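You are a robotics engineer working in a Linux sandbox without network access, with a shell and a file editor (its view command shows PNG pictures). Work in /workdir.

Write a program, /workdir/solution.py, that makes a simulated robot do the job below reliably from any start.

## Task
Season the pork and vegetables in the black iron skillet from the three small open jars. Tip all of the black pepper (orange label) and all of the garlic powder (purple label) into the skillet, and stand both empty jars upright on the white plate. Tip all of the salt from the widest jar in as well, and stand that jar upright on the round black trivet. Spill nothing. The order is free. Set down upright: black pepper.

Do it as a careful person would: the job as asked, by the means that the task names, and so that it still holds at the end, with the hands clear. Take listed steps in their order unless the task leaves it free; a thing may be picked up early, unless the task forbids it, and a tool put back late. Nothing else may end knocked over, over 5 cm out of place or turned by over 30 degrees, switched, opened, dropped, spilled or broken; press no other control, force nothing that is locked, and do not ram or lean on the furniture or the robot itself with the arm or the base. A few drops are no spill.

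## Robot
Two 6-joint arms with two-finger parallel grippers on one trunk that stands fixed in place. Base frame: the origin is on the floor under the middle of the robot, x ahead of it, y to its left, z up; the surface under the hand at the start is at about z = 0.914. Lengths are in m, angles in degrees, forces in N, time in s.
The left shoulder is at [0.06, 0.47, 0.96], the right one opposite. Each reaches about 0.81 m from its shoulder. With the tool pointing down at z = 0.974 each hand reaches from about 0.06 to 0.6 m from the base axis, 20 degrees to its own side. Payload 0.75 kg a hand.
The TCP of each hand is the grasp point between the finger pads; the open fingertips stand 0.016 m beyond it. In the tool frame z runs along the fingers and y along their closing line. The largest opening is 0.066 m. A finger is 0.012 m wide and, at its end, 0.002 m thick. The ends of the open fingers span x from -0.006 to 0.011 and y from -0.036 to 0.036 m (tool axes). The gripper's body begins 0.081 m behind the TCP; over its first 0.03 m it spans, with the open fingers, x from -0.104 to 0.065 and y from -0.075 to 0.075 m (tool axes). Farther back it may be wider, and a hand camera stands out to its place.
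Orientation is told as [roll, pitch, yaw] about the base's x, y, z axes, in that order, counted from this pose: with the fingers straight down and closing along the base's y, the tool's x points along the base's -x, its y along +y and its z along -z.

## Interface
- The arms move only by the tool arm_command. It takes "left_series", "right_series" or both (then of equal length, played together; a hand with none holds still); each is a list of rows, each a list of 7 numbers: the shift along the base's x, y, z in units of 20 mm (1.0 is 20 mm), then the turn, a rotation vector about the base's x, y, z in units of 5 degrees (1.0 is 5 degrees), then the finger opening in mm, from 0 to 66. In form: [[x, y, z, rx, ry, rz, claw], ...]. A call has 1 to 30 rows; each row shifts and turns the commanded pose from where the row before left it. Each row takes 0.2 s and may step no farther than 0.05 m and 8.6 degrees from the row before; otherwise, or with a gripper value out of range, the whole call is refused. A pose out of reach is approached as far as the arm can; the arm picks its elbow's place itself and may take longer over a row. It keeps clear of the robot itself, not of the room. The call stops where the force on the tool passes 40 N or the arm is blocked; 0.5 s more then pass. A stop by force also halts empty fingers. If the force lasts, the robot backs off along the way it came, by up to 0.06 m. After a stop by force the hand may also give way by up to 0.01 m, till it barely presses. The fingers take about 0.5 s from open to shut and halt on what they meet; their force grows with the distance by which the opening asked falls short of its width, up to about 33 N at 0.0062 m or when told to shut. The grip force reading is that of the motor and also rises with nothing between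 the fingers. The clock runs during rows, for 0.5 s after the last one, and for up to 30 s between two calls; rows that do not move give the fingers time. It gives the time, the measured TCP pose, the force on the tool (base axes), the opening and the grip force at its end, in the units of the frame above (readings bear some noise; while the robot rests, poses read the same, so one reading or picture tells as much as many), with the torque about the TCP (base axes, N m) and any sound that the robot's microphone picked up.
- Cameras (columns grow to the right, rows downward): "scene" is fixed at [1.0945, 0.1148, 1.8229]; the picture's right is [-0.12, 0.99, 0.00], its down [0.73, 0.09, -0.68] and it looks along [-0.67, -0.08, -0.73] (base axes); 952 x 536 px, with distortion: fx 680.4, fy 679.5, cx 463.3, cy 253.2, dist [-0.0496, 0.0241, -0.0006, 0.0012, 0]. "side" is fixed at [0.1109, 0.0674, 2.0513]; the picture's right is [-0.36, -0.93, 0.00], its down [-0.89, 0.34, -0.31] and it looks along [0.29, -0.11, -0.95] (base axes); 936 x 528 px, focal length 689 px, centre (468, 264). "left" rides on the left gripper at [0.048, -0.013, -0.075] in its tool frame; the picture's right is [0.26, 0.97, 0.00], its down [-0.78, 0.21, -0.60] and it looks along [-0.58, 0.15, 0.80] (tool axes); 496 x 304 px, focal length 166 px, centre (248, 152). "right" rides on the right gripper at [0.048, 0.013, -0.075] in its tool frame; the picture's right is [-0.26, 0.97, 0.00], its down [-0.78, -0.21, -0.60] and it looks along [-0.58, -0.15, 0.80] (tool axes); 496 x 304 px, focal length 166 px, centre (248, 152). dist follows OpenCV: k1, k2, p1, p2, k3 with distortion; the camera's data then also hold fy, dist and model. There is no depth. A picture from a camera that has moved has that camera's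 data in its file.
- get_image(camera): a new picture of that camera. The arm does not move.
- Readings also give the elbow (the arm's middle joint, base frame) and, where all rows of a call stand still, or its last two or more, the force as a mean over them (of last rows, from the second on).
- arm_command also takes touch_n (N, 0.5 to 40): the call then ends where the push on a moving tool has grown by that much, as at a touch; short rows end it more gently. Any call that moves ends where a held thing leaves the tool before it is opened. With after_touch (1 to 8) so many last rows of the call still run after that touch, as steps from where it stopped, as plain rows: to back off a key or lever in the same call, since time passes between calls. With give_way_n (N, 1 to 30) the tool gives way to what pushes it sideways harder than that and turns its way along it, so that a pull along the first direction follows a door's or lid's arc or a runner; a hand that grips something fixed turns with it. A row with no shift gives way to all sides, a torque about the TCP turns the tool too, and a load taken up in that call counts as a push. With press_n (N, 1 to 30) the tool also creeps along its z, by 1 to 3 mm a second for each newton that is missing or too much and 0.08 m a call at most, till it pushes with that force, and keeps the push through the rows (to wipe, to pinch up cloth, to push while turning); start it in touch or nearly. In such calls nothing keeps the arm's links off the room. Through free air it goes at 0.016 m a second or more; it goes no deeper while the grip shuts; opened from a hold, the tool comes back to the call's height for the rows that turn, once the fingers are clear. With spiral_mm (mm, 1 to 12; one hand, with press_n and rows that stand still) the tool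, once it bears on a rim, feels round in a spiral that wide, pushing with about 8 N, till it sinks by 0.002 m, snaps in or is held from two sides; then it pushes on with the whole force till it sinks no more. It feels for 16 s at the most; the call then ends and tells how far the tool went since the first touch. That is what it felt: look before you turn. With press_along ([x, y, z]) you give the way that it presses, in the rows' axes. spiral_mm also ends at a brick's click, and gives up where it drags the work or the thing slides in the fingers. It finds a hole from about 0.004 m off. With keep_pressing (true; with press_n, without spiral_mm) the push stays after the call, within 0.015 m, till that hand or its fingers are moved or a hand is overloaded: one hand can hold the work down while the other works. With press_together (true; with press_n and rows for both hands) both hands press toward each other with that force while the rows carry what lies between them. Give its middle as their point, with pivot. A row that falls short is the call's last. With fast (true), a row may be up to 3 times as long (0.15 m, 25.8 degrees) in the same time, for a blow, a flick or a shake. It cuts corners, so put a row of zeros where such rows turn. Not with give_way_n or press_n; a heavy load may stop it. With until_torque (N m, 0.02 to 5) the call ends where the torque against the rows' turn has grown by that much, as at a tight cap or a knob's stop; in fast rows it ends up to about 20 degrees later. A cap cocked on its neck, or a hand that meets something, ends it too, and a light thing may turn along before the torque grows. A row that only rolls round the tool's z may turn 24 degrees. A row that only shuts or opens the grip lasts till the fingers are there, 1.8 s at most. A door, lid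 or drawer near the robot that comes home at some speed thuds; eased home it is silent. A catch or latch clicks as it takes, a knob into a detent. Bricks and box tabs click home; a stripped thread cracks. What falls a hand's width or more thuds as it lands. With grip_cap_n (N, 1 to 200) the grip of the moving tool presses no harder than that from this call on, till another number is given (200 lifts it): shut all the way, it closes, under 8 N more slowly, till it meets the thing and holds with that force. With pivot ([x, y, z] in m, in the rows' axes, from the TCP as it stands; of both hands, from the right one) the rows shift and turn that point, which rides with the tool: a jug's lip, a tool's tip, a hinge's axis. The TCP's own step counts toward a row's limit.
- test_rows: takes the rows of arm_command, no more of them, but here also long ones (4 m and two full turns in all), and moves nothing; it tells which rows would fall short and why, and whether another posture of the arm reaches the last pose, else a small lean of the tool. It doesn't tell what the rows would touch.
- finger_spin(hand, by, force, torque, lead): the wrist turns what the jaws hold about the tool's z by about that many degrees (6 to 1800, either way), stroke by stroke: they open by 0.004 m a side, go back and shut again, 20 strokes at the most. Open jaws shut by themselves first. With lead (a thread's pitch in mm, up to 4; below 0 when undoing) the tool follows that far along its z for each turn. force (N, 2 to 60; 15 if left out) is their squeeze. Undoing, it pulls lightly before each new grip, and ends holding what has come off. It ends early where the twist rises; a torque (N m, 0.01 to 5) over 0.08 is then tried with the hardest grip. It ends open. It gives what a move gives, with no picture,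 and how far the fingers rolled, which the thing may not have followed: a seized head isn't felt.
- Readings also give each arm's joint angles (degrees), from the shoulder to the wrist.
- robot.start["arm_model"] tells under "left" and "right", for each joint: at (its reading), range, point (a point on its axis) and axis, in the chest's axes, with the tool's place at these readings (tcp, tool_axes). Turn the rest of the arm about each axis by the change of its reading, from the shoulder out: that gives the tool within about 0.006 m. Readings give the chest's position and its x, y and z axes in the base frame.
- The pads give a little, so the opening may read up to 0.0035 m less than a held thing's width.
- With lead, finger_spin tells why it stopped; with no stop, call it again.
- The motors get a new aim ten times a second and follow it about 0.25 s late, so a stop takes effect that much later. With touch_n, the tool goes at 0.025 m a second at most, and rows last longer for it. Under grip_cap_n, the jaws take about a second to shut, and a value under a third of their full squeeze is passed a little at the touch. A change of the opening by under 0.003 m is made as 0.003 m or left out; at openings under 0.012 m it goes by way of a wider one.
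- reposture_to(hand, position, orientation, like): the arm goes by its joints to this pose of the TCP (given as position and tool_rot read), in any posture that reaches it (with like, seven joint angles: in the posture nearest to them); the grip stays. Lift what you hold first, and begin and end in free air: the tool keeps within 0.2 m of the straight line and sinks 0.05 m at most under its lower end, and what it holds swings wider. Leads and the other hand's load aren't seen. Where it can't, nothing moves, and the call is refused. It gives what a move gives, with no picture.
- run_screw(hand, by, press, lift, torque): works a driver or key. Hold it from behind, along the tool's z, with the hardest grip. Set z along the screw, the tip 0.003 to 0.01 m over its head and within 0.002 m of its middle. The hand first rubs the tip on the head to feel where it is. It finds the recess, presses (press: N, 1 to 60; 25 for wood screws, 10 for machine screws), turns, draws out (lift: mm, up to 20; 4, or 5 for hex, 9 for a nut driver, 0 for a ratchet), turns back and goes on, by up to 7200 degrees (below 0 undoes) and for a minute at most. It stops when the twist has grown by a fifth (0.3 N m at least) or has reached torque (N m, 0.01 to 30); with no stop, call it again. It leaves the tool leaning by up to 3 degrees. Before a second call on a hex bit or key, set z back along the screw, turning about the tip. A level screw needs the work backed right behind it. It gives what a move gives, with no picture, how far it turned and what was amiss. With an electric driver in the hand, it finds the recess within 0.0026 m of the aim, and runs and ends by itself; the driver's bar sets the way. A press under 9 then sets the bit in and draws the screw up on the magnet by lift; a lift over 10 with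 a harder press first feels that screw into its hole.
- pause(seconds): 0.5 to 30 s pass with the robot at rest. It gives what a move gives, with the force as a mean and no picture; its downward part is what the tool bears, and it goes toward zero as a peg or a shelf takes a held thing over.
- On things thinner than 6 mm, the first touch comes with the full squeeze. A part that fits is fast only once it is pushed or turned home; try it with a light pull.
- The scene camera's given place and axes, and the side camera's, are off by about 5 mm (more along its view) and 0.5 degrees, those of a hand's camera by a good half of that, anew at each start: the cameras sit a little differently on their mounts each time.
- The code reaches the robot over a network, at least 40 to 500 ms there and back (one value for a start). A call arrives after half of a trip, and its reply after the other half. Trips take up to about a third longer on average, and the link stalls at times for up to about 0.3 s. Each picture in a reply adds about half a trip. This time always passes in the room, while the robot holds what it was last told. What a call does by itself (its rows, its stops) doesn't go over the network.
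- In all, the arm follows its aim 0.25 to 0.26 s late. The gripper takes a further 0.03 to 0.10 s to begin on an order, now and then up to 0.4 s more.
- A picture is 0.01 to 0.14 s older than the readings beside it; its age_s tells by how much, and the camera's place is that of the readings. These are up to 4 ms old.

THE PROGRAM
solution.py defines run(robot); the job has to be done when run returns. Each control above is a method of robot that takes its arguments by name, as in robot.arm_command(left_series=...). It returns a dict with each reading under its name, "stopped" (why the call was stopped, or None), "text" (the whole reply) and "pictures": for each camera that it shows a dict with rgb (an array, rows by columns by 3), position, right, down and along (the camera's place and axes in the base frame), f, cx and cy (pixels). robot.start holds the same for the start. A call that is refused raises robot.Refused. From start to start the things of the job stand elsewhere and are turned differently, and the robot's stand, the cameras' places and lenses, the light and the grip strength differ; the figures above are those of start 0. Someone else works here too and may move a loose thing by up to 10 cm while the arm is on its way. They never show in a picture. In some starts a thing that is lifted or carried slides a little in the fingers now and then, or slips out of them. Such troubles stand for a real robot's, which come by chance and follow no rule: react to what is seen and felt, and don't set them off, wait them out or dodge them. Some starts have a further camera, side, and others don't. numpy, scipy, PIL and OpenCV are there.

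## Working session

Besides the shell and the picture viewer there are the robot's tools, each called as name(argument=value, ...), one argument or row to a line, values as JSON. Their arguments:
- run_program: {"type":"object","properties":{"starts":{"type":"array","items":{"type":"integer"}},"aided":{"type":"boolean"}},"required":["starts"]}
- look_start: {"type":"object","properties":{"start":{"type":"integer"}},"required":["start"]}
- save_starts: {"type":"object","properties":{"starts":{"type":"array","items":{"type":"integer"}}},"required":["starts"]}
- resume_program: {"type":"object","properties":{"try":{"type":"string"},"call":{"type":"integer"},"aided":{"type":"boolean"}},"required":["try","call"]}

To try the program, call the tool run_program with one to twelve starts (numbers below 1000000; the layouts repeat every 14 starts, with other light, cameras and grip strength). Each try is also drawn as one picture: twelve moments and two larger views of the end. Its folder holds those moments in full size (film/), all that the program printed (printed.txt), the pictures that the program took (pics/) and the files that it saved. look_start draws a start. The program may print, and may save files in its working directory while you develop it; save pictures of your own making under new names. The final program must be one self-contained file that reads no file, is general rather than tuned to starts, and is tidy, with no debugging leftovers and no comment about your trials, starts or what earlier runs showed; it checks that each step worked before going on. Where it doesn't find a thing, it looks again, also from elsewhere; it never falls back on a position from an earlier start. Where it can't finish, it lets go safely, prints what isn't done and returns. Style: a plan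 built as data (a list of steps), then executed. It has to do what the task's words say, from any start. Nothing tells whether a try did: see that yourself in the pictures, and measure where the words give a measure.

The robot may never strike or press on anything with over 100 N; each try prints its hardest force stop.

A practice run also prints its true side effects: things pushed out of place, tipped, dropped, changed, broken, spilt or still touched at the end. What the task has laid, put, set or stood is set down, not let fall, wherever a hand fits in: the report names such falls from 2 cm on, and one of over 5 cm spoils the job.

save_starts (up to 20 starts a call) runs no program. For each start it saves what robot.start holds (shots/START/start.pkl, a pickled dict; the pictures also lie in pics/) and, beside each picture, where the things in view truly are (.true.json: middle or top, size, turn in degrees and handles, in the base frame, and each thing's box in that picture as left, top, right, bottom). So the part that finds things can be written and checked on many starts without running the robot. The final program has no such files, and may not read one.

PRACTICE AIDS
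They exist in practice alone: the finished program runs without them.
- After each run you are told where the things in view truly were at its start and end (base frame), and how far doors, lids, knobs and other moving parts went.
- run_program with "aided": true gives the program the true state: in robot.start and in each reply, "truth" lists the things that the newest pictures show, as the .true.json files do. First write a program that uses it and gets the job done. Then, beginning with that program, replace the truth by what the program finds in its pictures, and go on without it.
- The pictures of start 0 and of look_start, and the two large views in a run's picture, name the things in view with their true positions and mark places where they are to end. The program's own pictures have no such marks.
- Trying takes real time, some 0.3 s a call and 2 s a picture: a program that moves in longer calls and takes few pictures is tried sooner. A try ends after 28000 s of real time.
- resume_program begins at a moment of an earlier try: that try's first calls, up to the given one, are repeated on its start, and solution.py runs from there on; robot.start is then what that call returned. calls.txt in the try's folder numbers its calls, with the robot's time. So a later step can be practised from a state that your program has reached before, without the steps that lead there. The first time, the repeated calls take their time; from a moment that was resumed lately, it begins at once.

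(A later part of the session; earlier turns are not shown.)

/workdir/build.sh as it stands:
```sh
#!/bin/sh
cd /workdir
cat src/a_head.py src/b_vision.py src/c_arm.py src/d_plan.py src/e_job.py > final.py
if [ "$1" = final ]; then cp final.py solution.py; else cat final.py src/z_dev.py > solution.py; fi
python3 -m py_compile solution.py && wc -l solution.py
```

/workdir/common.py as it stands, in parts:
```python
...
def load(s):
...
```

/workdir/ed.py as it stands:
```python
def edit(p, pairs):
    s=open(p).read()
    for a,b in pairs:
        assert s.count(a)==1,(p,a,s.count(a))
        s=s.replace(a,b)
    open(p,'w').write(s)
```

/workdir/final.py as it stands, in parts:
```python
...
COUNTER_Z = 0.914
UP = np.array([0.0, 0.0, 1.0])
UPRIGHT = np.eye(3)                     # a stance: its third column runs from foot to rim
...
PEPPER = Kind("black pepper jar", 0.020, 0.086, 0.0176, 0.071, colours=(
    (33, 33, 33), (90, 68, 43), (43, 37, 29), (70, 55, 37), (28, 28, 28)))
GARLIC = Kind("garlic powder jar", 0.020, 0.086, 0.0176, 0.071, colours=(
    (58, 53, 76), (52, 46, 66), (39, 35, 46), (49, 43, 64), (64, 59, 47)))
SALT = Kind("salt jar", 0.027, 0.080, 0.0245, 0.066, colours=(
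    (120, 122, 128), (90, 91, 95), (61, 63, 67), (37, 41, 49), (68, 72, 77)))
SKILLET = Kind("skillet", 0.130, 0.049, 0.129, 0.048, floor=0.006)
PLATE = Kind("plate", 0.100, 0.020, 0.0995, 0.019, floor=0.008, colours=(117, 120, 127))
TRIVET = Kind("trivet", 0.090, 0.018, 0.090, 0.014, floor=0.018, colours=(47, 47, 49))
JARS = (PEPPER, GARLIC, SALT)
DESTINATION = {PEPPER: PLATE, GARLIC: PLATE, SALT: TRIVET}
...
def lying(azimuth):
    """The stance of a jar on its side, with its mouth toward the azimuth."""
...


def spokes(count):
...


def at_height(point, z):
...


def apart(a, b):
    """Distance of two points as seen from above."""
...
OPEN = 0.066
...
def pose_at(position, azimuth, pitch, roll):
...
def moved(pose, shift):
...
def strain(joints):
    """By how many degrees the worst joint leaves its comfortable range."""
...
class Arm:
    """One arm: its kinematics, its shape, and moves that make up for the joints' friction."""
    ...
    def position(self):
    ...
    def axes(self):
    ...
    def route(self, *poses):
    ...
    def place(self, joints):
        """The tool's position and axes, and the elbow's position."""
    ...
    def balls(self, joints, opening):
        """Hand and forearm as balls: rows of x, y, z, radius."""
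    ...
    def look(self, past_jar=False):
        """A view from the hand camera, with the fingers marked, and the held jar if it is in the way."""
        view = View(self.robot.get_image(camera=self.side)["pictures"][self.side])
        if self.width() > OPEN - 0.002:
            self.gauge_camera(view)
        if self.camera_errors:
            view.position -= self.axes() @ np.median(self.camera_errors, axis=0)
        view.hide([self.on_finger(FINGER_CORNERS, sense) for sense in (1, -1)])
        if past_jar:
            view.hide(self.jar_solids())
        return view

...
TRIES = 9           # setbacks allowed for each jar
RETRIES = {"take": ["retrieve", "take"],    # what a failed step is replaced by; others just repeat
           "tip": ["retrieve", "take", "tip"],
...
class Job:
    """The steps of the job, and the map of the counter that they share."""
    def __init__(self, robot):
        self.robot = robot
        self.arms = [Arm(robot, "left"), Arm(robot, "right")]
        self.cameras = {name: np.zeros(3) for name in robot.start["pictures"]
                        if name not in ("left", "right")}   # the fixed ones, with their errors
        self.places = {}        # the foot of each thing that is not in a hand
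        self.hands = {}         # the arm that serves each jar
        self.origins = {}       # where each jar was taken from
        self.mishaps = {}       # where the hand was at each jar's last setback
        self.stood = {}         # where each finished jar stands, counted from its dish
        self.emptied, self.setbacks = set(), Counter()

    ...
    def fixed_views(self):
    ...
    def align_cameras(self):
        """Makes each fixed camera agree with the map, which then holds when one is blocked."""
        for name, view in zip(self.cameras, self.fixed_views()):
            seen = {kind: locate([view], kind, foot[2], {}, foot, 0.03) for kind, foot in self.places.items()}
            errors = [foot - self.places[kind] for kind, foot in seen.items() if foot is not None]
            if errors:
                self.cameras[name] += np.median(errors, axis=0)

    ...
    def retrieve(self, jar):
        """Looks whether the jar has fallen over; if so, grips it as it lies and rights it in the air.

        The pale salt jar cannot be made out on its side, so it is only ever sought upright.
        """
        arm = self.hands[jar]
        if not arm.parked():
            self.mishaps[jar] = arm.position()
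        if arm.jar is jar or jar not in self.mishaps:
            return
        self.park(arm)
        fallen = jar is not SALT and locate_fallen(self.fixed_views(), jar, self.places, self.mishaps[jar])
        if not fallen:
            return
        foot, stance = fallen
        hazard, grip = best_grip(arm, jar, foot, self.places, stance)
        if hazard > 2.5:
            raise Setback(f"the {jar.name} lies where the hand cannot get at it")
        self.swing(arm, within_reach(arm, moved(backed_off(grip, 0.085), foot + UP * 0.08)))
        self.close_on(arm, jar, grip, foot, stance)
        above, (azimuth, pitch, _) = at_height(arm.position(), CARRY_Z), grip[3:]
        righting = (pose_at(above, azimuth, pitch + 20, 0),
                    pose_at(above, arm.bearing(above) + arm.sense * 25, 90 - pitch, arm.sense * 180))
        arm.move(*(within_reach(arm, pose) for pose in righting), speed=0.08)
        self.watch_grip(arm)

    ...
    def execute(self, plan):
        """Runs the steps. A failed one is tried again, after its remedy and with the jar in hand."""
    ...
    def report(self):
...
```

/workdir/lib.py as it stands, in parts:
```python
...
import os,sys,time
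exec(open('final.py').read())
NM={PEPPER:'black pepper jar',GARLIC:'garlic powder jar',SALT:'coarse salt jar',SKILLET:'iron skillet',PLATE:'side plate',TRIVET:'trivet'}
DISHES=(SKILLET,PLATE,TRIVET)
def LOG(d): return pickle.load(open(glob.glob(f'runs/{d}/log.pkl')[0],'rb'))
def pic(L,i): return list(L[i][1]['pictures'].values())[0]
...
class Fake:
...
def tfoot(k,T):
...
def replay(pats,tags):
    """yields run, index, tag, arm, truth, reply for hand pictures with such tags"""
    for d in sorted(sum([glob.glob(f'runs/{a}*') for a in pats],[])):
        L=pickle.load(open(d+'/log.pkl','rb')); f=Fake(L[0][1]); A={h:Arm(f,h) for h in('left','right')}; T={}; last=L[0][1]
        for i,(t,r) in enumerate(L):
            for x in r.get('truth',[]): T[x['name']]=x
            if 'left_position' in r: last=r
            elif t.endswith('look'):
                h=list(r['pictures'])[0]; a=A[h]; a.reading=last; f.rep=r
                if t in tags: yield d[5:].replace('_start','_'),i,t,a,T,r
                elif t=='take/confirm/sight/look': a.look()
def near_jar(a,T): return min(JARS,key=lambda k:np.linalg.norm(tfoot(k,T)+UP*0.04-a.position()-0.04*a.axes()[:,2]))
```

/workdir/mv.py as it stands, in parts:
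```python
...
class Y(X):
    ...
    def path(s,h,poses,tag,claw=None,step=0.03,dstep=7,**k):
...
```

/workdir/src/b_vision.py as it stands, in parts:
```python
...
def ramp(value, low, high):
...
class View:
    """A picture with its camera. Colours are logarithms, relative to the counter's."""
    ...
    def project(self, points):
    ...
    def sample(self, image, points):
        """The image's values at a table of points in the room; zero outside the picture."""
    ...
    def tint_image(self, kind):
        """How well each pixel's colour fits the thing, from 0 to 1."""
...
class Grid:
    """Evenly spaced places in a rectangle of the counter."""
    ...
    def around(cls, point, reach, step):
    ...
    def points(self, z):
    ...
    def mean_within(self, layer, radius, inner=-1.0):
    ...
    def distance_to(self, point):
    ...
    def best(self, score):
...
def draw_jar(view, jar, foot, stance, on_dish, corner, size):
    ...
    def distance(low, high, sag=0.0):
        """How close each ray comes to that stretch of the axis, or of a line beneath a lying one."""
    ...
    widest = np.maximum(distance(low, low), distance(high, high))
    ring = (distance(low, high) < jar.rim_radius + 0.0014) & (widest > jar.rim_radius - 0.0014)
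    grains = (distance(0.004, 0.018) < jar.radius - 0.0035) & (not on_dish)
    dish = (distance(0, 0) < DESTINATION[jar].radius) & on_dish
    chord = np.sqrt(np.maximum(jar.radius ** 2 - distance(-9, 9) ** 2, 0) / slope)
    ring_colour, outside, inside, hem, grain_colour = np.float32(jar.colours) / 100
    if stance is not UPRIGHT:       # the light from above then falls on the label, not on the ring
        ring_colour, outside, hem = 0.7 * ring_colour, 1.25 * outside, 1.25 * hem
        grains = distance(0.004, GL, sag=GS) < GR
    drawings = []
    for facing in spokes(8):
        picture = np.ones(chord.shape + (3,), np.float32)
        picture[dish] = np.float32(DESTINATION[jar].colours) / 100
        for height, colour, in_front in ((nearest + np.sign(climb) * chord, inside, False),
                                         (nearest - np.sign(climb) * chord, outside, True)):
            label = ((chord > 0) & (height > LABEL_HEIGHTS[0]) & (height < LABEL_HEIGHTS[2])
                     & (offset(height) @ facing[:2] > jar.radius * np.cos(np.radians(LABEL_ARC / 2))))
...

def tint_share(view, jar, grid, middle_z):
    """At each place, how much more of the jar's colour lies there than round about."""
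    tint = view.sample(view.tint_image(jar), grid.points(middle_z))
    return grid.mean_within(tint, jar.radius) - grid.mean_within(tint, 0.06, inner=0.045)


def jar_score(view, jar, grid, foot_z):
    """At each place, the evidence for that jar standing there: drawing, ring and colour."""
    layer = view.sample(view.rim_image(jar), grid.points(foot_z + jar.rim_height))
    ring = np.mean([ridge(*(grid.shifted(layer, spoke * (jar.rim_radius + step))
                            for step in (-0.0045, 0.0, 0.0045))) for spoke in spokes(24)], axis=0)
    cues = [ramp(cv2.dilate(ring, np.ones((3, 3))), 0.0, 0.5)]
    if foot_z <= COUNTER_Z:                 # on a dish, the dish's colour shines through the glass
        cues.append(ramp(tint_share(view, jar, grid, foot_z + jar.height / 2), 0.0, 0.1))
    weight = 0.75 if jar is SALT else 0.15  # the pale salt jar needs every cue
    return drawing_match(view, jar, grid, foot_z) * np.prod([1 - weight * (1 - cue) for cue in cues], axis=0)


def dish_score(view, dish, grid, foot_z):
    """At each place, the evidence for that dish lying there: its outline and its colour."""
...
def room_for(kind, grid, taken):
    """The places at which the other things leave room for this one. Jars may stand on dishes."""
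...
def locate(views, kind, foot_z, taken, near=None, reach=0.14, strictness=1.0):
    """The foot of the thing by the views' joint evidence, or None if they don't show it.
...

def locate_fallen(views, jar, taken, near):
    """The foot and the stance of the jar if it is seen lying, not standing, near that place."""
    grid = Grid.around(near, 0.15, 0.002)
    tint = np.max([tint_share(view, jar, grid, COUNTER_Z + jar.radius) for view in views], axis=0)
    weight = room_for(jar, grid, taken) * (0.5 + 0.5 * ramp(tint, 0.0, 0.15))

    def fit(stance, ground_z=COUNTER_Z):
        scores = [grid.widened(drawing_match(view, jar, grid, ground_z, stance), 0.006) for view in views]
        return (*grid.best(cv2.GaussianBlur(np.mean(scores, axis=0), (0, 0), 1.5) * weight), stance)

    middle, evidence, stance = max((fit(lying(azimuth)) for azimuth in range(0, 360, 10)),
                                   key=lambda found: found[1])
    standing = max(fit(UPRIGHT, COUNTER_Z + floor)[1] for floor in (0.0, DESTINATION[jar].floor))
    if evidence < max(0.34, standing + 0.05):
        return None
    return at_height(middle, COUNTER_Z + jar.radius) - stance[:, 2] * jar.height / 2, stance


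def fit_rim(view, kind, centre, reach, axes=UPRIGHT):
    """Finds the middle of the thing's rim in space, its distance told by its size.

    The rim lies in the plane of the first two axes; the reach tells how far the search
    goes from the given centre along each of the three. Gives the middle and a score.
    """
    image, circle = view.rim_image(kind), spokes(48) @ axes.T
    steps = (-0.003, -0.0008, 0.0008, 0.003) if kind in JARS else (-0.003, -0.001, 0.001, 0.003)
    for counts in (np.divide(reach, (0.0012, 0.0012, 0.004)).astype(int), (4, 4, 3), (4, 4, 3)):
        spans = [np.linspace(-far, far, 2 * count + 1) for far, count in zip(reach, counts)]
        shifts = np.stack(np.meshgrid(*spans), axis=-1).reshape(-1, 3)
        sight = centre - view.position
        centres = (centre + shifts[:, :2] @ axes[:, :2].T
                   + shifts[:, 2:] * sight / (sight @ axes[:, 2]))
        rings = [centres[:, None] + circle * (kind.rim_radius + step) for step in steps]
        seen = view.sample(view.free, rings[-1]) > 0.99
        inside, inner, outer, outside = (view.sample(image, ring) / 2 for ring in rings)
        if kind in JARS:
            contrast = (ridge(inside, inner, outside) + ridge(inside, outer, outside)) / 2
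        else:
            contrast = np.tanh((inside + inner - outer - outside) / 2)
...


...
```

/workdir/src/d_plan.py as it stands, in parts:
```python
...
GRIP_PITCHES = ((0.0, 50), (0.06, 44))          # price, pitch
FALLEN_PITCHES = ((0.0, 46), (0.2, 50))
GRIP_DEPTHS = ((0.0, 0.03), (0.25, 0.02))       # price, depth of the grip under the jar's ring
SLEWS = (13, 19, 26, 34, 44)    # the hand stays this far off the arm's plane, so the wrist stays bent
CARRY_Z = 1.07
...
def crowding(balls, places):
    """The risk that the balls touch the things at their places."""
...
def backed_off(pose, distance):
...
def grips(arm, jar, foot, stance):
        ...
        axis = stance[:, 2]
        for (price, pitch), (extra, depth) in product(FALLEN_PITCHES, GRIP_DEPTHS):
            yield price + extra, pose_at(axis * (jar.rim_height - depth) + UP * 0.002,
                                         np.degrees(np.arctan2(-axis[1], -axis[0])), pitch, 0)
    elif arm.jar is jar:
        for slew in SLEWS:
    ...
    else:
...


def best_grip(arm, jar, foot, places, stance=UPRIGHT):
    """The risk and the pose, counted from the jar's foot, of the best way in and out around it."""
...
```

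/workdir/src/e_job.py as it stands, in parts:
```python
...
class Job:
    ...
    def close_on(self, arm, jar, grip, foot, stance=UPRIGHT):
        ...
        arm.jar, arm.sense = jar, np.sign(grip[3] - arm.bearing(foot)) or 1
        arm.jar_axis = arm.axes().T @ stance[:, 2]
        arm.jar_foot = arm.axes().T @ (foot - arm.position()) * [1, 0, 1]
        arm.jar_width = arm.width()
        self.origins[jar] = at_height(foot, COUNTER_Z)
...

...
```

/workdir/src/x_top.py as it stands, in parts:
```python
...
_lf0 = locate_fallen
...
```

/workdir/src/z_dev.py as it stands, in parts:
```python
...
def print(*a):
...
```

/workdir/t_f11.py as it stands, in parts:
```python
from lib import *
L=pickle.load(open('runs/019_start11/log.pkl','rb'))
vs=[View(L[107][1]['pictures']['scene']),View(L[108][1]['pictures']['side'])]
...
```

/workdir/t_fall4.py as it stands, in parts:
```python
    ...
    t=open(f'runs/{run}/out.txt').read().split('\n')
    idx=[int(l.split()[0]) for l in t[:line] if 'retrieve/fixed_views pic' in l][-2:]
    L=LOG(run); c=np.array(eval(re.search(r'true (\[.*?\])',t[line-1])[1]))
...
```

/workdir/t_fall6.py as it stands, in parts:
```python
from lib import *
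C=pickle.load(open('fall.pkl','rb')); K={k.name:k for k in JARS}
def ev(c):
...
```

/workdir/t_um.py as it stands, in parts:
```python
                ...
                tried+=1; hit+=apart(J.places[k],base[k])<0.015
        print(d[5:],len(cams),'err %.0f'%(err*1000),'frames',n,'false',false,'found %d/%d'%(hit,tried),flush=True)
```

```bash
cd /workdir && cat > /tmp/e3.py <<'EOF'
import sys; sys.path.insert(0,'/workdir')
from ed import edit
edit('/workdir/src/b_vision.py',[
("distance(0.004, GL, sag=GS) < GR","distance(0.004, 0.06, sag=0.007) < jar.radius - 0.005"),
('''def locate_fallen(views, jar, taken, near):
    """The foot and the stance of the jar if it is seen lying, not standing, near that place."""
    grid = Grid.around(near, 0.15, 0.002)
    tint = np.max([tint_share(view, jar, grid, COUNTER_Z + jar.radius) for view in views], axis=0)
    weight = room_for(jar, grid, taken) * (0.5 + 0.5 * ramp(tint, 0.0, 0.15))
''','''def locate_fallen(views, earlier_views, jar, taken, near):
    """The foot and the stance of the jar if it is seen lying, not standing, near that place.

    It can only lie where the pictures differ from the earlier ones.
    """
    grid = Grid.around(near, 0.15, 0.002)
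    changes = [view.sample(np.abs(view.logs - earlier.logs).max(axis=2), grid.points(COUNTER_Z + jar.radius))
               for view, earlier in zip(views, earlier_views)]
    novelty = ramp(grid.mean_within(np.max(changes, axis=0), jar.radius), 0.1, 0.25)
    room = room_for(jar, grid, taken)
'''),
('''    def fit(stance, ground_z=COUNTER_Z):
''','''    def fit(stance, weight, ground_z=COUNTER_Z):
'''),
("max((fit(lying(azimuth)) for","max((fit(lying(azimuth), room * novelty) for"),
("max(fit(UPRIGHT, COUNTER_Z + floor)[1]","max(fit(UPRIGHT, room, COUNTER_Z + floor)[1]"),
])
EOF
python3 /tmp/e3.py && ./build.sh && cat > t_fall7.py <<'EOF'
from lib import *
import lib
src=open('final.py').read(); a=src.index('def locate_fallen'); b=src.index('def fit_rim')
exec(src[a:b].replace("    if evidence < max(0.34, standing + 0.05):","    global E; E=(evidence,standing,novelty[grid.distance_to(C0)<0.006].mean())\n    if 0:"))
K={k.name:k for k in JARS}
def places(T): return {k:at_height(tfoot(k,T),COUNTER_Z) for k in NM}
if sys.argv[1]=='pos':
    C=pickle.load(open('fall.pkl','rb'))
    for n,c in enumerate(C):
        if n<20 and n not in (2,4,5,9,10,14,15,16,17,19): continue
        jar=K[c['jar']]; C0=c['centre']
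        foot,st=locate_fallen([View(p) for p in c['pics'].values()],[View(p) for p in c['first'].values()],jar,places(c['T']),c['centre']+[0.03,-0.03,0])
        print(n,jar.name[:5],'ev %.2f stand %.2f nov %.2f'%E,'err %.0f'%(1000*apart(foot+st[:,2]*jar.height/2,C0)),'az %.0f'%np.degrees(np.arctan2(st[1,2],st[0,2])),flush=True)
else:
    for d in sorted(glob.glob('runs/01[789]*')):
        L=pickle.load(open(d+'/log.pkl','rb')); T={}; lastpos={}
        for i,(t,r) in enumerate(L):
            for x in r.get('truth',[]): T[x['name']]=x
            if 'left_position' in r and 'park' not in t and i and not t.startswith('retrieve'): pos=r
            if t=='retrieve/fixed_views' and 'scene' in r['pictures']:
                names=['scene']+(['side'] if 'side' in L[i+1][1].get('pictures',{}) else [])
                V=[View(L[i+j][1]['pictures'][n]) for j,n in enumerate(names)]; V0=[View(L[0][1]['pictures'][n]) for n in names]
                for jar in (PEPPER,GARLIC):
                    x=T[NM[jar]]; C0=np.array(x['centre'])
                    if x.get('tilt',0)>30 or apart(C0,pos['left_position'])>0.2 or (jar,tuple(x['centre'])) in lastpos: continue
                    lastpos[jar,tuple(x['centre'])]=1
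                    locate_fallen(V,V0,jar,places(T),pos['left_position'])
                    print(d[5:],i,jar.name[:5],len(V),'dist %.2f z %.3f'%(apart(C0,pos['left_position']),C0[2]),'ev %.2f stand %.2f nov %.2f'%E,flush=True)
EOF
(python3 t_fall7.py pos > /tmp/p.txt 2>&1 & python3 t_fall7.py neg > /tmp/n.txt 2>&1; wait); cat /tmp/p.txt /tmp/n.txt
```

```text
1322 solution.py
2 garli ev 0.49 stand 0.31 nov 1.00 err 6 az 100
4 salt  ev 0.39 stand 0.30 nov 1.00 err 8 az -110
5 black ev 0.52 stand 0.31 nov 1.00 err 7 az 120
9 salt  ev 0.31 stand 0.31 nov 1.00 err 38 az -70
10 black ev 0.55 stand 0.31 nov 1.00 err 4 az 150
14 salt  ev 0.43 stand 0.53 nov 1.00 err 12 az -130
15 black ev 0.58 stand 0.32 nov 1.00 err 4 az -140
16 black ev 0.53 stand 0.36 nov 1.00 err 7 az 150
17 garli ev 0.46 stand 0.36 nov 1.00 err 6 az 130
19 salt  ev 0.49 stand 0.24 nov 1.00 err 6 az -110
20 garli ev 0.49 stand 0.29 nov 1.00 err 4 az 180
21 garli ev 0.37 stand 0.33 nov 1.00 err 6 az 170
22 black ev 0.63 stand 0.43 nov 1.00 err 3 az 150
23 garli ev 0.43 stand 0.28 nov 1.00 err 2 az 110
24 black ev 0.56 stand 0.35 nov 1.00 err 6 az 150
25 black ev 0.52 stand 0.38 nov 1.00 err 4 az 150
26 black ev 0.44 stand 0.34 nov 1.00 err 6 az 140
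27 black ev 0.66 stand 0.43 nov 1.00 err 6 az 130
28 garli ev 0.34 stand 0.36 nov 1.00 err 7 az 130
017_start1 70 black 1 dist 0.01 z 0.957 ev 0.42 stand 0.64 nov 1.00
017_start1 70 garli 1 dist 0.17 z 0.963 ev 0.31 stand 0.65 nov 0.75
017_start11 84 black 1 dist 0.12 z 0.963 ev 0.28 stand 0.74 nov 1.00
017_start11 84 garli 1 dist 0.05 z 0.957 ev 0.27 stand 0.59 nov 0.16
017_start4 9 black 1 dist 0.05 z 0.957 ev 0.00 stand 0.74 nov 0.00
017_start4 9 garli 1 dist 0.15 z 0.957 ev 0.00 stand 0.66 nov 0.00
018_start8 25 garli 1 dist 0.08 z 0.957 ev 0.39 stand 0.57 nov 0.00
019_start0 15 black 2 dist 0.11 z 0.957 ev 0.00 stand 0.45 nov 0.00
019_start0 15 garli 2 dist 0.05 z 0.957 ev 0.00 stand 0.51 nov 0.00
019_start11 15 black 2 dist 0.04 z 0.957 ev 0.00 stand 0.67 nov 0.00
019_start11 15 garli 2 dist 0.11 z 0.957 ev 0.00 stand 0.57 nov 0.00
019_start11 85 black 2 dist 0.06 z 0.963 ev 0.27 stand 0.66 nov 1.00
019_start12 13 black 2 dist 0.15 z 0.957 ev 0.11 stand 0.73 nov 0.00
019_start12 13 garli 2 dist 0.05 z 0.957 ev 0.08 stand 0.61 nov 0.00
019_start7 15 garli 2 dist 0.05 z 0.957 ev 0.00 stand 0.62 nov 0.00
```

```bash
cd /workdir && cat > /tmp/e4.py <<'EOF'
import sys; sys.path.insert(0,'/workdir')
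from ed import edit
edit('/workdir/src/b_vision.py',[
("    if evidence < max(0.34, standing + 0.05):","    if evidence < max(0.3, 0.82 * standing):"),
('''def tint_share(view, jar, grid, middle_z):
    """At each place, how much more of the jar's colour lies there than round about."""
    tint = view.sample(view.tint_image(jar), grid.points(middle_z))
    return grid.mean_within(tint, jar.radius) - grid.mean_within(tint, 0.06, inner=0.045)


''',''),
('''        cues.append(ramp(tint_share(view, jar, grid, foot_z + jar.height / 2), 0.0, 0.1))
''','''        tint = view.sample(view.tint_image(jar), grid.points(foot_z + jar.height / 2))
        excess = grid.mean_within(tint, jar.radius) - grid.mean_within(tint, 0.06, inner=0.045)
        cues.append(ramp(excess, 0.0, 0.1))
'''),
])
edit('/workdir/src/e_job.py',[
('''        self.places = {}        # the foot''','''        self.first_views = []   # what they showed before anything was touched
        self.places = {}        # the foot'''),
('''        for name, view in zip(self.cameras, self.fixed_views()):
''','''        self.first_views = self.fixed_views()
        for name, view in zip(self.cameras, self.first_views):
'''),
('''        fallen = jar is not SALT and locate_fallen(self.fixed_views(), jar, self.places, self.mishaps[jar])
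''','''        fallen = jar is not SALT and locate_fallen(self.fixed_views(), self.first_views, jar,
                                                   self.places, self.mishaps[jar])
'''),
])
edit('/workdir/src/x_top.py',[
("def locate_fallen(views, jar, taken, near):\n    f = _lf0(views, jar, taken, near)","def locate_fallen(views, ev, jar, taken, near):\n    f = _lf0(views, ev, jar, taken, near)")])
EOF
python3 /tmp/e4.py && ./build.sh && cat final.py src/z_dev.py src/x_move.py > solution.py && python3 -m py_compile solution.py
```

```text
1321 solution.py
```

run_program(
  starts=[11],
  aided=true,
)

```text
start 11: the program ran to its end; ended at 523 s after 293 calls; force stops 0; side effects: none; picture: runs/020_start11/film.png
truly, at the start (base frame, m): coarse salt jar middle [0.61, -0.337, 0.954], turned 168.0 degrees; iron skillet middle [0.573, -0.05, 0.945], turned 0.0 degrees; trivet middle [0.419, -0.326, 0.923], turned -1.0 degrees; garlic powder jar middle [0.599, 0.145, 0.957], turned -132.0 degrees; side plate middle [0.427, 0.237, 0.924], turned 90.0 degrees; black pepper jar middle [0.592, 0.291, 0.957], turned 3.0 degrees; oven mode dial middle [0.317, -0.68, 0.812], turned to 0.0 degrees (shut 0.0, open 270.0); rice glass middle [0.49, -0.8, 0.96], turned -90.0 degrees; rear left burner knob middle [0.669, -0.543, 0.925], turned to 0.0 degrees (shut 0.0, open 150.0)
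truly, at the end (base frame, m): coarse salt jar middle [0.42, -0.319, 0.972], turned 170.0 degrees; iron skillet middle [0.573, -0.05, 0.945], turned 0.0 degrees; trivet middle [0.419, -0.326, 0.923], turned -1.0 degrees; garlic powder jar middle [0.413, 0.263, 0.963], turned -130.0 degrees; side plate middle [0.427, 0.237, 0.924], turned 90.0 degrees; black pepper jar middle [0.449, 0.203, 0.963], turned -14.0 degrees; oven mode dial middle [0.317, -0.68, 0.812], turned to 0.0 degrees (shut 0.0, open 270.0); rice glass middle [0.49, -0.8, 0.96], turned -90.0 degrees; rear left burner knob middle [0.669, -0.543, 0.925], turned to 0.0 degrees (shut 0.0, open 150.0)
truly, parts that move: oven mode dial turns from 0 (shut) to 270 (open) degrees: 0 at the start, 0 to 0 on the way, 0 at the end; rear left burner knob turns from 0 (shut) to 150 (open) degrees: 0 at the start, 0 to 0 on the way, 0 at the end; top drawer slides from 0 (shut) to 475 (open) mm: 0 at the start, 0 to 0 on the way, 0 at the end; pepper mill crank turns from 0 (shut) to 360 (open) degrees: 0 at the start, 0 to 0 on the way, 0 at the end; front left burner knob turns from 0 (shut) to 150 (open) degrees: 0 at the start, 0 to 0 on the way, 0 at the end
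take, black pepper jar: the black pepper jar is not where it was
tip, black pepper jar: the skillet is not where it was
take, garlic powder jar: the garlic powder jar is not where it was
tip, garlic powder jar: the skillet is not where it was
stand, garlic powder jar: the plate is not where it was
take, salt jar: the salt jar has slid in the fingers
tip, salt jar: the skillet is not where it was
stand, salt jar: the trivet is not where it was
All three jars are emptied and stand in place.
```

```bash
cd /workdir && sed -n 100,108p runs/019_start11/calls.txt | cut -c1-150 && python3 - <<'EOF'
import pickle,zlib,base64,numpy as np
L=pickle.load(open('runs/019_start11/log.pkl','rb'))
s=dict(L[0][1]); s['pictures']={k:{a:(np.asarray(b) if a=='rgb' else b) for a,b in v.items()} for k,v in s['pictures'].items() if k in('scene','side')}
s.pop('truth',None); s.pop('text',None)
import cv2
for v in s['pictures'].values():
    v['rgb']=cv2.imencode('.jpg',np.asarray(v['rgb'],np.uint8),[1,97])[1].tobytes()
    for a in v:
        if isinstance(v[a],np.ndarray): v[a]=v[a].tolist()
blob=base64.b64encode(pickle.dumps(s,2)).decode()
open('src/x_res2.py','w').write('''
import base64
_S0 = _pk.loads(base64.b64decode("%s"))
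for _v in _S0['pictures'].values(): _v['rgb'] = cv2.imdecode(np.frombuffer(_v['rgb'], np.uint8), 1)
def _run0(robot):
    now = robot.start
    robot.start = _S0
    job = Job(robot)
    for a in job.arms: a.reading = now
    job.first_views = [View(_S0['pictures'][n]) for n in job.cameras]
    arm = job.hands[GARLIC] = job.arms[0]
    job.places = {PLATE: np.array([0.427, 0.237, COUNTER_Z]), SKILLET: np.array([0.5105, -0.05, COUNTER_Z]), TRIVET: np.array([0.419, -0.326, COUNTER_Z]), SALT: np.array([0.61, -0.337, COUNTER_Z]), PEPPER: np.array([0.448, 0.203, COUNTER_Z + 0.008])}
    job.stood[PEPPER] = job.places[PEPPER] - job.places[PLATE]
    job.execute([(s, GARLIC) for s in ('retrieve', 'take', 'tip', 'stand', 'withdraw', 'check')])
    job.report()
''' % blob)
print(len(blob))
EOF
cat final.py src/z_dev.py src/x_res2.py > solution.py && python3 -m py_compile solution.py
```

```text
100 248.8 s get_image
101 251.0 s arm_command
102 254.1 s arm_command
103 255.7 s arm_command
104 257.1 s arm_command
105 263.6 s arm_command
106 269.0 s arm_command
107 269.1 s get_image
108 269.2 s get_image
775264
```

resume_program(
  try="019_start11",
  call=104,
  aided=true,
)

```text
start 11: the program ran to its end; ended at 478 s after 100 calls; force stops 0; side effects: none; picture: runs/021_start11/film.png
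truly, at the start (base frame, m): coarse salt jar middle [0.61, -0.337, 0.954], turned 168.0 degrees; iron skillet middle [0.573, -0.05, 0.945], turned 0.0 degrees; trivet middle [0.419, -0.326, 0.923], turned -1.0 degrees; garlic powder jar middle [0.599, 0.145, 0.957], turned -132.0 degrees; side plate middle [0.427, 0.237, 0.924], turned 90.0 degrees; black pepper jar middle [0.592, 0.291, 0.957], turned 3.0 degrees; oven mode dial middle [0.317, -0.68, 0.812], turned to 0.0 degrees (shut 0.0, open 270.0); rice glass middle [0.49, -0.8, 0.96], turned -90.0 degrees; rear left burner knob middle [0.669, -0.543, 0.925], turned to 0.0 degrees (shut 0.0, open 150.0)
truly, at the end (base frame, m): coarse salt jar middle [0.61, -0.337, 0.954], turned 168.0 degrees; iron skillet middle [0.573, -0.05, 0.945], turned 0.0 degrees; trivet middle [0.419, -0.326, 0.923], turned -1.0 degrees; garlic powder jar middle [0.427, 0.27, 0.963], turned 57.0 degrees; side plate middle [0.426, 0.238, 0.924], turned 90.0 degrees; black pepper jar middle [0.444, 0.205, 0.963], turned -10.0 degrees; oven mode dial middle [0.317, -0.68, 0.812], turned to 0.0 degrees (shut 0.0, open 270.0); rice glass middle [0.49, -0.8, 0.96], turned -90.0 degrees; rear left burner knob middle [0.669, -0.543, 0.925], turned to 0.0 degrees (shut 0.0, open 150.0)
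truly, parts that move: oven mode dial turns from 0 (shut) to 270 (open) degrees: 0 at the start, 0 to 0 on the way, 0 at the end; rear left burner knob turns from 0 (shut) to 150 (open) degrees: 0 at the start, 0 to 0 on the way, 0 at the end; top drawer slides from 0 (shut) to 475 (open) mm: 0 at the start, 0 to 0 on the way, 0 at the end
retrieve, garlic powder jar: the left arm was stopped: stopped in row 3 (left hand): the arm was blocked (hand on something outside); the commanded pose is now the measured one
take, garlic powder jar: the goal is out of the left arm's reach
Not done: the black pepper jar is not emptied; the salt jar is not emptied; the salt jar does not stand on the trivet
```

```bash
cd /workdir && head -75 runs/021_start11/out.txt | cut -c1-170
```

```text
1 retrieve/park/follow t263.7 l 30 d [-141.4  221.3   69.1] at [0.4599 0.3682 1.1648] F [16.3, -3.9, 9.8] w 0.0659 
2 retrieve/park/follow t269.1 l 24 d [-160.7  100.9   15.2] at [0.2971 0.4719 1.1887] F [11.0, -1.1, 8.4] w 0.0659 
3 retrieve/fixed_views pic scene
4 retrieve/fixed_views pic side
5 retrieve/swing/follow t292.3 l 24 d [ 251.2 -246.3 -114.9] at [0.5398 0.2291 1.0714] F [-10.8, 4.6, -1.8] w 0.0659 
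6 retrieve/close_on/move/follow t294.1 l 6 d [ -5.1   1.9 -78. ] at [0.5358 0.2289 0.9982] F [1.9, 0.4, 5.3] w 0.0659 
7 retrieve/close_on/sight/look pic left
      fit garlic powder jar s0.49 shift [-6.8 -4.7  2.3] err [-18.4  21.5 -43.7]
8 retrieve/close_on/move/follow t295.6 l 2 d [-4.  -3.4 24.4] at [0.5335 0.2251 1.0026] F [15.8, -4.2, -0.5] w 0.0659 
9 retrieve/close_on/sight/look pic left
      fit garlic powder jar s0.50 shift [-0.2 -0.2  0.1] err [-18.6  21.4 -43.5]
10 retrieve/close_on/move/follow t297.2 l 3 d [ 13.8 -14.9 -28.5] at [0.5423 0.2138 0.9886] F [-13.3, 6.2, -1.4] w 0.0659 
11 retrieve/close_on/move/follow t298.0 l 1 d [-0.5 -0.3 -3.1] at [0.5433 0.2129 0.9866] F [-15.3, 5.1, -2.6] w 0.0659 
12 retrieve/close_on/sight/look pic left
      fit garlic powder jar s0.52 shift [-0.5  0.8 -0.4] err [-19.1  22.2 -44. ]
13 retrieve/close_on/move/follow t300.5 l 8 d [ 23.4 -30.1 -48.8] at [0.5707 0.1811 0.9604] F [-4.4, 3.4, 15.0] w 0.0659 
      TRUE black pepper jar [0.457, 0.193, 0.965] tilt 18
14 retrieve/close_on/move/follow t301.9 l 4 d [ -9.3   4.8 -30.6] at [0.5699 0.1806 0.9583] F [-2.0, 0.7, 27.8] w 0.0659 
      TRUE black pepper jar [0.456, 0.192, 0.965] tilt 20
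15 retrieve/close_on/move/follow t303.4 l 3 d [ -2.    5.  -20.1] at [0.5695 0.1801 0.9586] F [-1.3, -1.2, 1.5] w 0.0659 stopped in row 3 (left hand): the arm was blocked
>>> retrieve, garlic powder jar: the left arm was stopped: stopped in row 3 (left hand): the arm was blocked (hand on something outside); the commanded pose is now the me
16 recover/rise/move/follow t306.7 l 14 d [-22.3  27.2 125.1] at [0.5517 0.2053 1.0661] F [0.0, -0.9, -8.8] w 0.0659 
      TRUE black pepper jar [0.444, 0.205, 0.963] tilt 0
17 take/need/update_map/fixed_views pic scene
18 take/need/update_map/fixed_views pic side
19 take/need/park/follow t312.6 l 22 d [-256.1  264.1   80. ] at [0.2979 0.4697 1.172 ] F [10.8, -0.8, 7.7] w 0.0659 
20 take/need/fixed_views pic scene
21 take/need/fixed_views pic side
      locate garlic powder jar None err None
22 take/need/swing/follow t322.7 l 30 d [  62.7 -117.2   -9.3] at [0.3562 0.3531 1.1637] F [3.5, -0.5, 6.7] w 0.0659 
23 take/need/swing/follow t327.3 l 19 d [ -3.4 -87.3   8.8] at [0.3532 0.2667 1.1699] F [4.5, -4.4, 7.1] w 0.0659 
24 take/need/look pic left
      locate garlic powder jar [ 0.69  -0.22   0.914] err [ 123. -404.    5.]
25 take/need/park/follow t337.9 l 30 d [ -9.9 150.1 -23. ] at [0.3414 0.4161 1.1487] F [-9.1, 2.2, -10.7] w 0.0659 
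26 take/need/park/follow t342.3 l 19 d [-35.6  50.4   6.5] at [0.3063 0.4663 1.1555] F [-9.2, -1.5, -10.9] w 0.0659 
>>> take, garlic powder jar: the goal is out of the left arm's reach
27 retrieve/fixed_views pic scene
28 retrieve/fixed_views pic side
29 retrieve/swing/follow t364.4 l 21 d [ 232.5 -239.8  -78. ] at [0.5381 0.2306 1.0725] F [-12.9, 5.1, -2.6] w 0.0659 
30 retrieve/close_on/move/follow t366.0 l 5 d [ -3.5   0.4 -79.1] at [0.5362 0.23   0.9995] F [2.0, -1.2, 6.5] w 0.0659 
31 retrieve/close_on/sight/look pic left
      fit garlic powder jar s0.50 shift [-5.9 -6.2  3.7] err [-17.5  20.  -42.3]
32 retrieve/close_on/move/follow t367.4 l 2 d [ 0.3 -7.5 32.1] at [0.5345 0.222  1.0058] F [2.1, 0.1, -7.4] w 0.0659 
33 retrieve/close_on/sight/look pic left
      fit garlic powder jar s0.48 shift [0.1 0.1 1. ] err [-17.4  20.1 -41.3]
34 retrieve/close_on/move/follow t369.1 l 3 d [ 10.1 -11.6 -37.2] at [0.5416 0.2117 0.9887] F [-12.7, 5.3, -1.1] w 0.0659 
35 retrieve/close_on/sight/look pic left
      fit garlic powder jar s0.50 shift [ 0.5  0.4 -1.2] err [-16.9  20.5 -42.6]
36 retrieve/close_on/move/follow t371.8 l 8 d [ 27.1 -30.  -50. ] at [0.5696 0.1825 0.9378] F [-13.9, 7.0, 0.6] w 0.0659 
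37 retrieve/close_on/sight/look pic left
      fit garlic powder jar s0.65 shift [-0.4  1.9 -0.2] err [-17.3  22.5 -42.8]
38 retrieve/close_on/set_claw t374.0 l 5 d [0. 0. 0.] at [0.5704 0.1806 0.9386] F [-7.5, 3.4, 1.9] w 0.0381 
      TRUE garlic powder jar [0.565, 0.181, 0.934] tilt 91
39 retrieve/move/follow t380.6 l 30 d [-17.2  11.6 144.9] at [0.5594 0.1871 1.0638] F [21.9, -10.9, 5.8] w 0.0379 
      TRUE garlic powder jar [0.556, 0.184, 1.063] tilt 51
40 retrieve/move/follow t383.9 l 13 d [13.2 -7.3  0.1] at [0.5725 0.1792 1.0629] F [14.2, -6.5, 0.1] w 0.0379 
      TRUE garlic powder jar [0.573, 0.175, 1.063] tilt 9
41 retrieve/watch_grip/look pic left
      fit garlic powder jar s0.75 shift [ 1.  -1.8  5.4] err [2.8 0.5 5.3]
      grip ok height 40.4 true 45.9 foot [-28.7961   0.      28.4856]
42 tip/need/update_map/fixed_views pic scene
43 tip/need/update_map/fixed_views pic side
44 tip/hover/swing/follow t388.4 l 12 d [ -86.4 -201.2   31.9] at [ 0.4846 -0.0169  1.1111] F [-18.7, 17.7, -9.6] w 0.0379 
      TRUE garlic powder jar [0.486, -0.019, 1.112] tilt 5
45 tip/hover/need_unmoved/update_map/fixed_views pic scene
46 tip/hover/need_unmoved/update_map/fixed_views pic side
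47 tip/hover/look pic left
      locate skillet None err None
48 tip/hover/need/update_map/fixed_views pic scene
49 tip/hover/need/update_map/fixed_views pic side
50 tip/hover/need/park/swing/follow t397.3 l 30 d [-70.7 488.5  69.3] at [0.4176 0.4711 1.1844] F [11.6, 2.3, 4.9] w 0.0379 
      TRUE garlic powder jar [0.419, 0.467, 1.185] tilt 4
51 tip/hover/need/fixed_views pic scene
52 tip/hover/need/fixed_views pic side
53 tip/hover/swing/follow t404.5 l 30 d [  78.6 -477.2  -79.9] at [ 0.4913 -0.0053  1.1004] F [-16.8, 16.2, -8.4] w 0.0378 
```

```bash
cd /workdir && grep -c "locate skillet None\|locate plate None\|locate trivet None" runs/01[6-9]*/out.txt runs/02*/out.txt | grep -v ":0" | tr '\n' ' '; grep -B1 "locate skillet None\|locate plate None\|locate trivet None" runs/01[6-9]*/out.txt runs/02*/out.txt | grep "pic left\|pic right" | cut -c1-100; cat > /tmp/e5.py <<'EOF'
import sys; sys.path.insert(0,'/workdir')
from ed import edit
edit('/workdir/src/d_plan.py',[
("FALLEN_PITCHES = ((0.0, 46), (0.2, 50))\n","FALLEN_PITCHES = ((0.0, 46), (0.2, 50))\nVEERS = (0, -11, 11, -22, 22)   # off a lying jar's axis; the shutting fingers turn it into line\n"),
('''        for (price, pitch), (extra, depth) in product(FALLEN_PITCHES, GRIP_DEPTHS):
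            yield price + extra, pose_at(axis * (jar.rim_height - depth) + UP * 0.002,
                                         np.degrees(np.arctan2(-axis[1], -axis[0])), pitch, 0)
''','''        for (price, pitch), (extra, depth), veer in product(FALLEN_PITCHES, GRIP_DEPTHS, VEERS):
            azimuth = np.degrees(np.arctan2(-axis[1], -axis[0])) + veer
            pose = pose_at(axis * (jar.rim_height - depth) + UP * 0.002, azimuth, pitch, 0)
            yield price + extra + 0.0008 * veer ** 2, pose
''')])
edit('/workdir/src/e_job.py',[
('''        arm.jar_axis = arm.axes().T @ stance[:, 2]
        arm.jar_foot = arm.axes().T @ (foot - arm.position()) * [1, 0, 1]
''','''        axis = arm.axes().T @ stance[:, 2] * [1, 0, 1]      # the pads bring the jar into their plane
        arm.jar_axis = axis / np.linalg.norm(axis)
        arm.jar_foot = arm.axes().T @ (foot - arm.position()) * [1, 0, 1]
''')])
EOF
python3 /tmp/e5.py && ./build.sh && cat > t_hz2.py <<'EOF'
from lib import *
import lib
C=pickle.load(open('fall.pkl','rb')); K={k.name:k for k in JARS}
d,_=load(0); arm=Arm(Fake(d),'left')
for n,az in ((20,180),(21,170),(22,150),(23,110),(24,150),(25,150),(26,140),(27,130),(28,130)):
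    c=C[n]; jar=K[c['jar']]; P={k:at_height(tfoot(k,c['T']),COUNTER_Z) for k in NM}; st=lying(az); foot=c['centre']-st[:,2]*0.043
    o=''
    for V in ((0,),(0,-11,11,-22,22)):
        lib.VEERS=V; h,g=best_grip(arm,jar,foot,P,st); pose=moved(g,foot); R=arm.route(backed_off(pose,0.07),pose); balls=np.vstack([arm.balls(j,OPEN) for j in R])
        o+=' | hz %.2f veer %d pitch %d '%(h,g[3]-(az-180),g[4])+' '.join('%s %.1f'%(k.name[:3],crowding(balls,{k:f})) for k,f in P.items() if k is not jar and crowding(balls,{k:f})>0.1)+' strain %.0f'%strain(R)
    print(n,o)
EOF
python3 t_hz2.py
```

```text
runs/017_start2/out.txt:2 runs/018_start10/out.txt:8 runs/018_start2/out.txt:62 runs/018_start3/out.txt:5 runs/018_start4/out.txt:14 runs/018_start5/out.txt:28 runs/018_start6/out.txt:3 runs/018_start8/out.txt:5 runs/018_start9/out.txt:22 runs/019_start0/out.txt:3 runs/019_start1/out.txt:3 runs/019_start11/out.txt:2 runs/019_start12/out.txt:6 runs/019_start7/out.txt:2 runs/020_start11/out.txt:2 runs/021_start11/out.txt:2 runs/018_start10/out.txt-22 tip/hover/look pic left
runs/018_start10/out.txt-80 tip/hover/look pic left
runs/018_start10/out.txt-138 tip/hover/look pic right
runs/018_start10/out.txt-152 stand/hover/look pic right
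runs/018_start2/out.txt-128 tip/hover/look pic right
runs/018_start3/out.txt-28 tip/hover/look pic left
runs/018_start3/out.txt-133 tip/hover/look pic right
runs/018_start4/out.txt-124 tip/hover/look pic right
runs/018_start5/out.txt-125 tip/hover/look pic right
runs/018_start6/out.txt-132 tip/hover/look pic right
runs/018_start8/out.txt-45 tip/hover/look pic left
runs/018_start8/out.txt-101 tip/hover/look pic left
runs/018_start8/out.txt-158 tip/hover/look pic right
runs/018_start8/out.txt-172 stand/hover/look pic right
runs/018_start9/out.txt-22 tip/hover/look pic left
runs/018_start9/out.txt-35 stand/hover/look pic left
runs/018_start9/out.txt-82 tip/hover/look pic left
runs/018_start9/out.txt-160 tip/hover/look pic right
runs/019_start0/out.txt-98 tip/hover/look pic left
runs/019_start0/out.txt-121 stand/hover/look pic left
runs/019_start0/out.txt-187 tip/hover/look pic right
runs/019_start1/out.txt-100 tip/hover/look pic left
runs/019_start11/out.txt-183 tip/hover/look pic right
runs/019_start12/out.txt-37 tip/hover/look pic left
runs/019_start12/out.txt-111 tip/hover/look pic left
runs/019_start12/out.txt-196 tip/hover/look pic right
runs/019_start7/out.txt-172 tip/hover/look pic right
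runs/019_start7/out.txt-189 stand/hover/look pic right
runs/020_start11/out.txt-234 tip/hover/look pic right
runs/021_start11/out.txt-47 tip/hover/look pic left
runs/021_start11/out.txt-66 stand/hover/look pic left
1324 solution.py
20  | hz 3.59 veer 0 pitch 50 ski 2.6 pla 0.3 strain 0 | hz 3.59 veer 0 pitch 50 ski 2.6 pla 0.3 strain 0
21  | hz 2.66 veer 0 pitch 50 ski 1.4 pla 0.5 strain 0 | hz 2.66 veer 0 pitch 50 ski 1.4 pla 0.5 strain 0
22  | hz 1.35 veer 0 pitch 46 pla 0.8 strain 0 | hz 1.35 veer 0 pitch 46 pla 0.8 strain 0
23  | hz 3.68 veer 0 pitch 50 bla 1.6 pla 1.4 strain 0 | hz 3.23 veer -11 pitch 50 bla 1.0 pla 1.4 strain 0
24  | hz 0.52 veer 0 pitch 46  strain 0 | hz 0.52 veer 0 pitch 46  strain 0
25  | hz 0.52 veer 0 pitch 46  strain 0 | hz 0.52 veer 0 pitch 46  strain 0
26  | hz 0.52 veer 0 pitch 46  strain 0 | hz 0.52 veer 0 pitch 46  strain 0
27  | hz 0.66 veer 0 pitch 46 pla 0.1 strain 0 | hz 0.66 veer 0 pitch 46 pla 0.1 strain 0
28  | hz 2.49 veer 0 pitch 50 bla 1.2 pla 0.5 strain 0 | hz 1.95 veer -22 pitch 46 bla 0.5 pla 0.6 strain 0
```

```bash
cd /workdir && cat > t_hov.py <<'EOF'
from lib import *
rng=np.random.default_rng(0); tiles=[]
for run,i,t,a,T,r in replay(sys.argv[1].split(','),['tip/hover/look','stand/hover/look']):
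    jar=near_jar(a,T); kind=SKILLET if t.startswith('tip') else DESTINATION[jar]
    a.jar=jar; f=tfoot(jar,T); a.jar_axis=a.axes().T@UP; a.jar_foot=a.axes().T@(f-a.position())*[1,0,1]
    v=a.look(past_jar=True); p=at_height(tfoot(kind,T),COUNTER_Z)
    if apart(a.position(),p)>0.04 and kind is SKILLET and 0: continue
    grid=Grid.around(p,0.14+kind.radius+0.01,0.004); sc=dish_score(v,kind,grid,COUNTER_Z)
    sight=grid.mean_within(v.sample(v.free,grid.points(COUNTER_Z+kind.rim_height)),kind.radius)
    D=grid.distance_to(p); s,e=grid.best(sc*(D<0.03)); s2,e2=grid.best(sc*(D>0.045)*(D<0.14))
    got=locate([v],kind,COUNTER_Z,{},p)
    rim,fs=fit_rim(v,kind,p+UP*kind.rim_height,(0.02,0.02,0.016))
    print(run,i,kind.name[:3],'None' if got is None else 'ok  ','score %.2f err %2.0f false %.2f sight %.2f'%(e,1000*apart(s,p),e2,sight[D<0.004].mean()),'fit %.2f err %.0f'%(fs,1000*apart(rim,p)))
    if got is None and len(tiles)<9:
        im=(v.rgb*(0.5+0.5*v.free[...,None])).astype(np.uint8).copy()
        for u in v.project(p+UP*kind.rim_height+spokes(60)*kind.rim_radius): cv2.circle(im,(int(u[0]),int(u[1])),1,(255,0,0),-1)
        tiles.append(im)
while len(tiles)%3: tiles.append(tiles[0]*0)
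cv2.imwrite('/tmp/hov.png',np.vstack([np.hstack(tiles[i:i+3]) for i in range(0,len(tiles),3)])[...,::-1])
EOF
python3 t_hov.py 018 | cut -c5-
```

```text
10 22 ski None score 0.94 err  6 false 0.33 sight 0.21 fit 0.72 err 4
10 36 pla ok   score 0.83 err 14 false 0.23 sight 0.60 fit 0.77 err 5
10 80 ski None score 0.90 err  9 false 0.28 sight 0.33 fit 0.70 err 5
10 93 pla ok   score 0.98 err 10 false 0.34 sight 0.86 fit 0.78 err 7
10 138 ski None score 0.96 err  9 false 0.21 sight 0.26 fit 0.66 err 6
10 152 tri None score 0.98 err  9 false 0.20 sight 0.35 fit 0.71 err 6
2 22 ski ok   score 0.91 err  0 false 0.30 sight 0.50 fit 0.80 err 4
2 31 pla ok   score 0.98 err  3 false 0.48 sight 0.56 fit 0.78 err 6
2 69 ski ok   score 0.87 err  0 false 0.29 sight 0.48 fit 0.75 err 4
2 79 pla ok   score 0.85 err  3 false 0.46 sight 0.73 fit 0.66 err 6
2 128 ski None score 0.74 err 18 false 0.32 sight 0.41 fit 0.60 err 10
2 141 tri None score 0.58 err 28 false 0.17 sight 0.32 fit 0.70 err 15
3 28 ski None score 0.74 err  8 false 0.32 sight 0.50 fit 0.68 err 6
3 41 pla ok   score 0.91 err 12 false 0.40 sight 0.53 fit 0.86 err 4
3 81 ski ok   score 0.85 err  8 false 0.32 sight 0.55 fit 0.75 err 8
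3 90 pla ok   score 0.67 err  3 false 0.35 sight 0.71 fit 0.70 err 6
3 133 ski None score 0.75 err  8 false 0.38 sight 0.35 fit 0.70 err 5
3 147 tri ok   score 0.94 err 16 false 0.23 sight 0.40 fit 0.66 err 6
4 24 ski ok   score 0.88 err  9 false 0.38 sight 0.51 fit 0.76 err 6
4 33 pla ok   score 0.87 err 17 false 0.40 sight 0.68 fit 0.80 err 8
4 71 ski ok   score 0.84 err  9 false 0.37 sight 0.51 fit 0.76 err 6
4 80 pla ok   score 0.87 err  8 false 0.39 sight 0.72 fit 0.75 err 3
4 124 ski None score 0.74 err 16 false 0.50 sight 0.42 fit 0.61 err 10
4 137 tri ok   score 0.67 err 20 false 0.38 sight 0.66 fit 0.72 err 4
5 21 ski ok   score 0.97 err  0 false 0.30 sight 0.43 fit 0.73 err 3
5 30 pla ok   score 0.97 err  6 false 0.38 sight 0.38 fit 0.69 err 6
5 71 ski ok   score 0.91 err  0 false 0.29 sight 0.46 fit 0.75 err 3
5 81 pla ok   score 0.93 err  6 false 0.38 sight 0.66 fit 0.67 err 6
5 125 ski None score 0.96 err 13 false 0.23 sight 0.29 fit 0.76 err 11
5 138 tri ok   score 0.84 err 20 false 0.35 sight 0.57 fit 0.71 err 8
5 311 tri ok   score 0.86 err 12 false 0.27 sight 0.60 fit 0.72 err 7
6 25 ski ok   score 0.99 err  8 false 0.27 sight 0.52 fit 0.68 err 7
6 34 pla ok   score 0.98 err  6 false 0.34 sight 0.67 fit 0.77 err 8
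6 78 ski ok   score 0.97 err  4 false 0.33 sight 0.48 fit 0.68 err 4
6 88 pla ok   score 0.91 err  8 false 0.30 sight 0.75 fit 0.72 err 2
6 132 ski None score 0.94 err 14 false 0.21 sight 0.26 fit 0.70 err 12
6 145 tri ok   score 0.97 err  8 false 0.25 sight 0.42 fit 0.74 err 12
8 45 ski None score 0.85 err  6 false 0.31 sight 0.26 fit 0.63 err 4
8 59 pla ok   score 0.98 err 10 false 0.30 sight 0.39 fit 0.74 err 10
8 101 ski ok   score 0.95 err  6 false 0.37 sight 0.42 fit 0.69 err 4
8 116 pla ok   score 0.94 err 14 false 0.28 sight 0.63 fit 0.71 err 13
8 158 ski None score 0.84 err  6 false 0.36 sight 0.13 fit 0.74 err 8
8 172 tri None score 0.23 err  9 false 0.00 sight 0.16 fit 0.64 err 2
9 22 ski None score 0.74 err 20 false 0.35 sight 0.46 fit 0.78 err 10
9 35 pla ok   score 0.98 err 14 false 0.44 sight 0.37 fit 0.72 err 11
9 82 ski ok   score 0.98 err 16 false 0.31 sight 0.51 fit 0.78 err 9
9 95 pla ok   score 0.86 err 10 false 0.42 sight 0.75 fit 0.69 err 5
9 160 ski None score 0.91 err  6 false 0.25 sight 0.29 fit 0.62 err 3
9 174 tri ok   score 0.98 err  4 false 0.34 sight 0.56 fit 0.83 err 1
```

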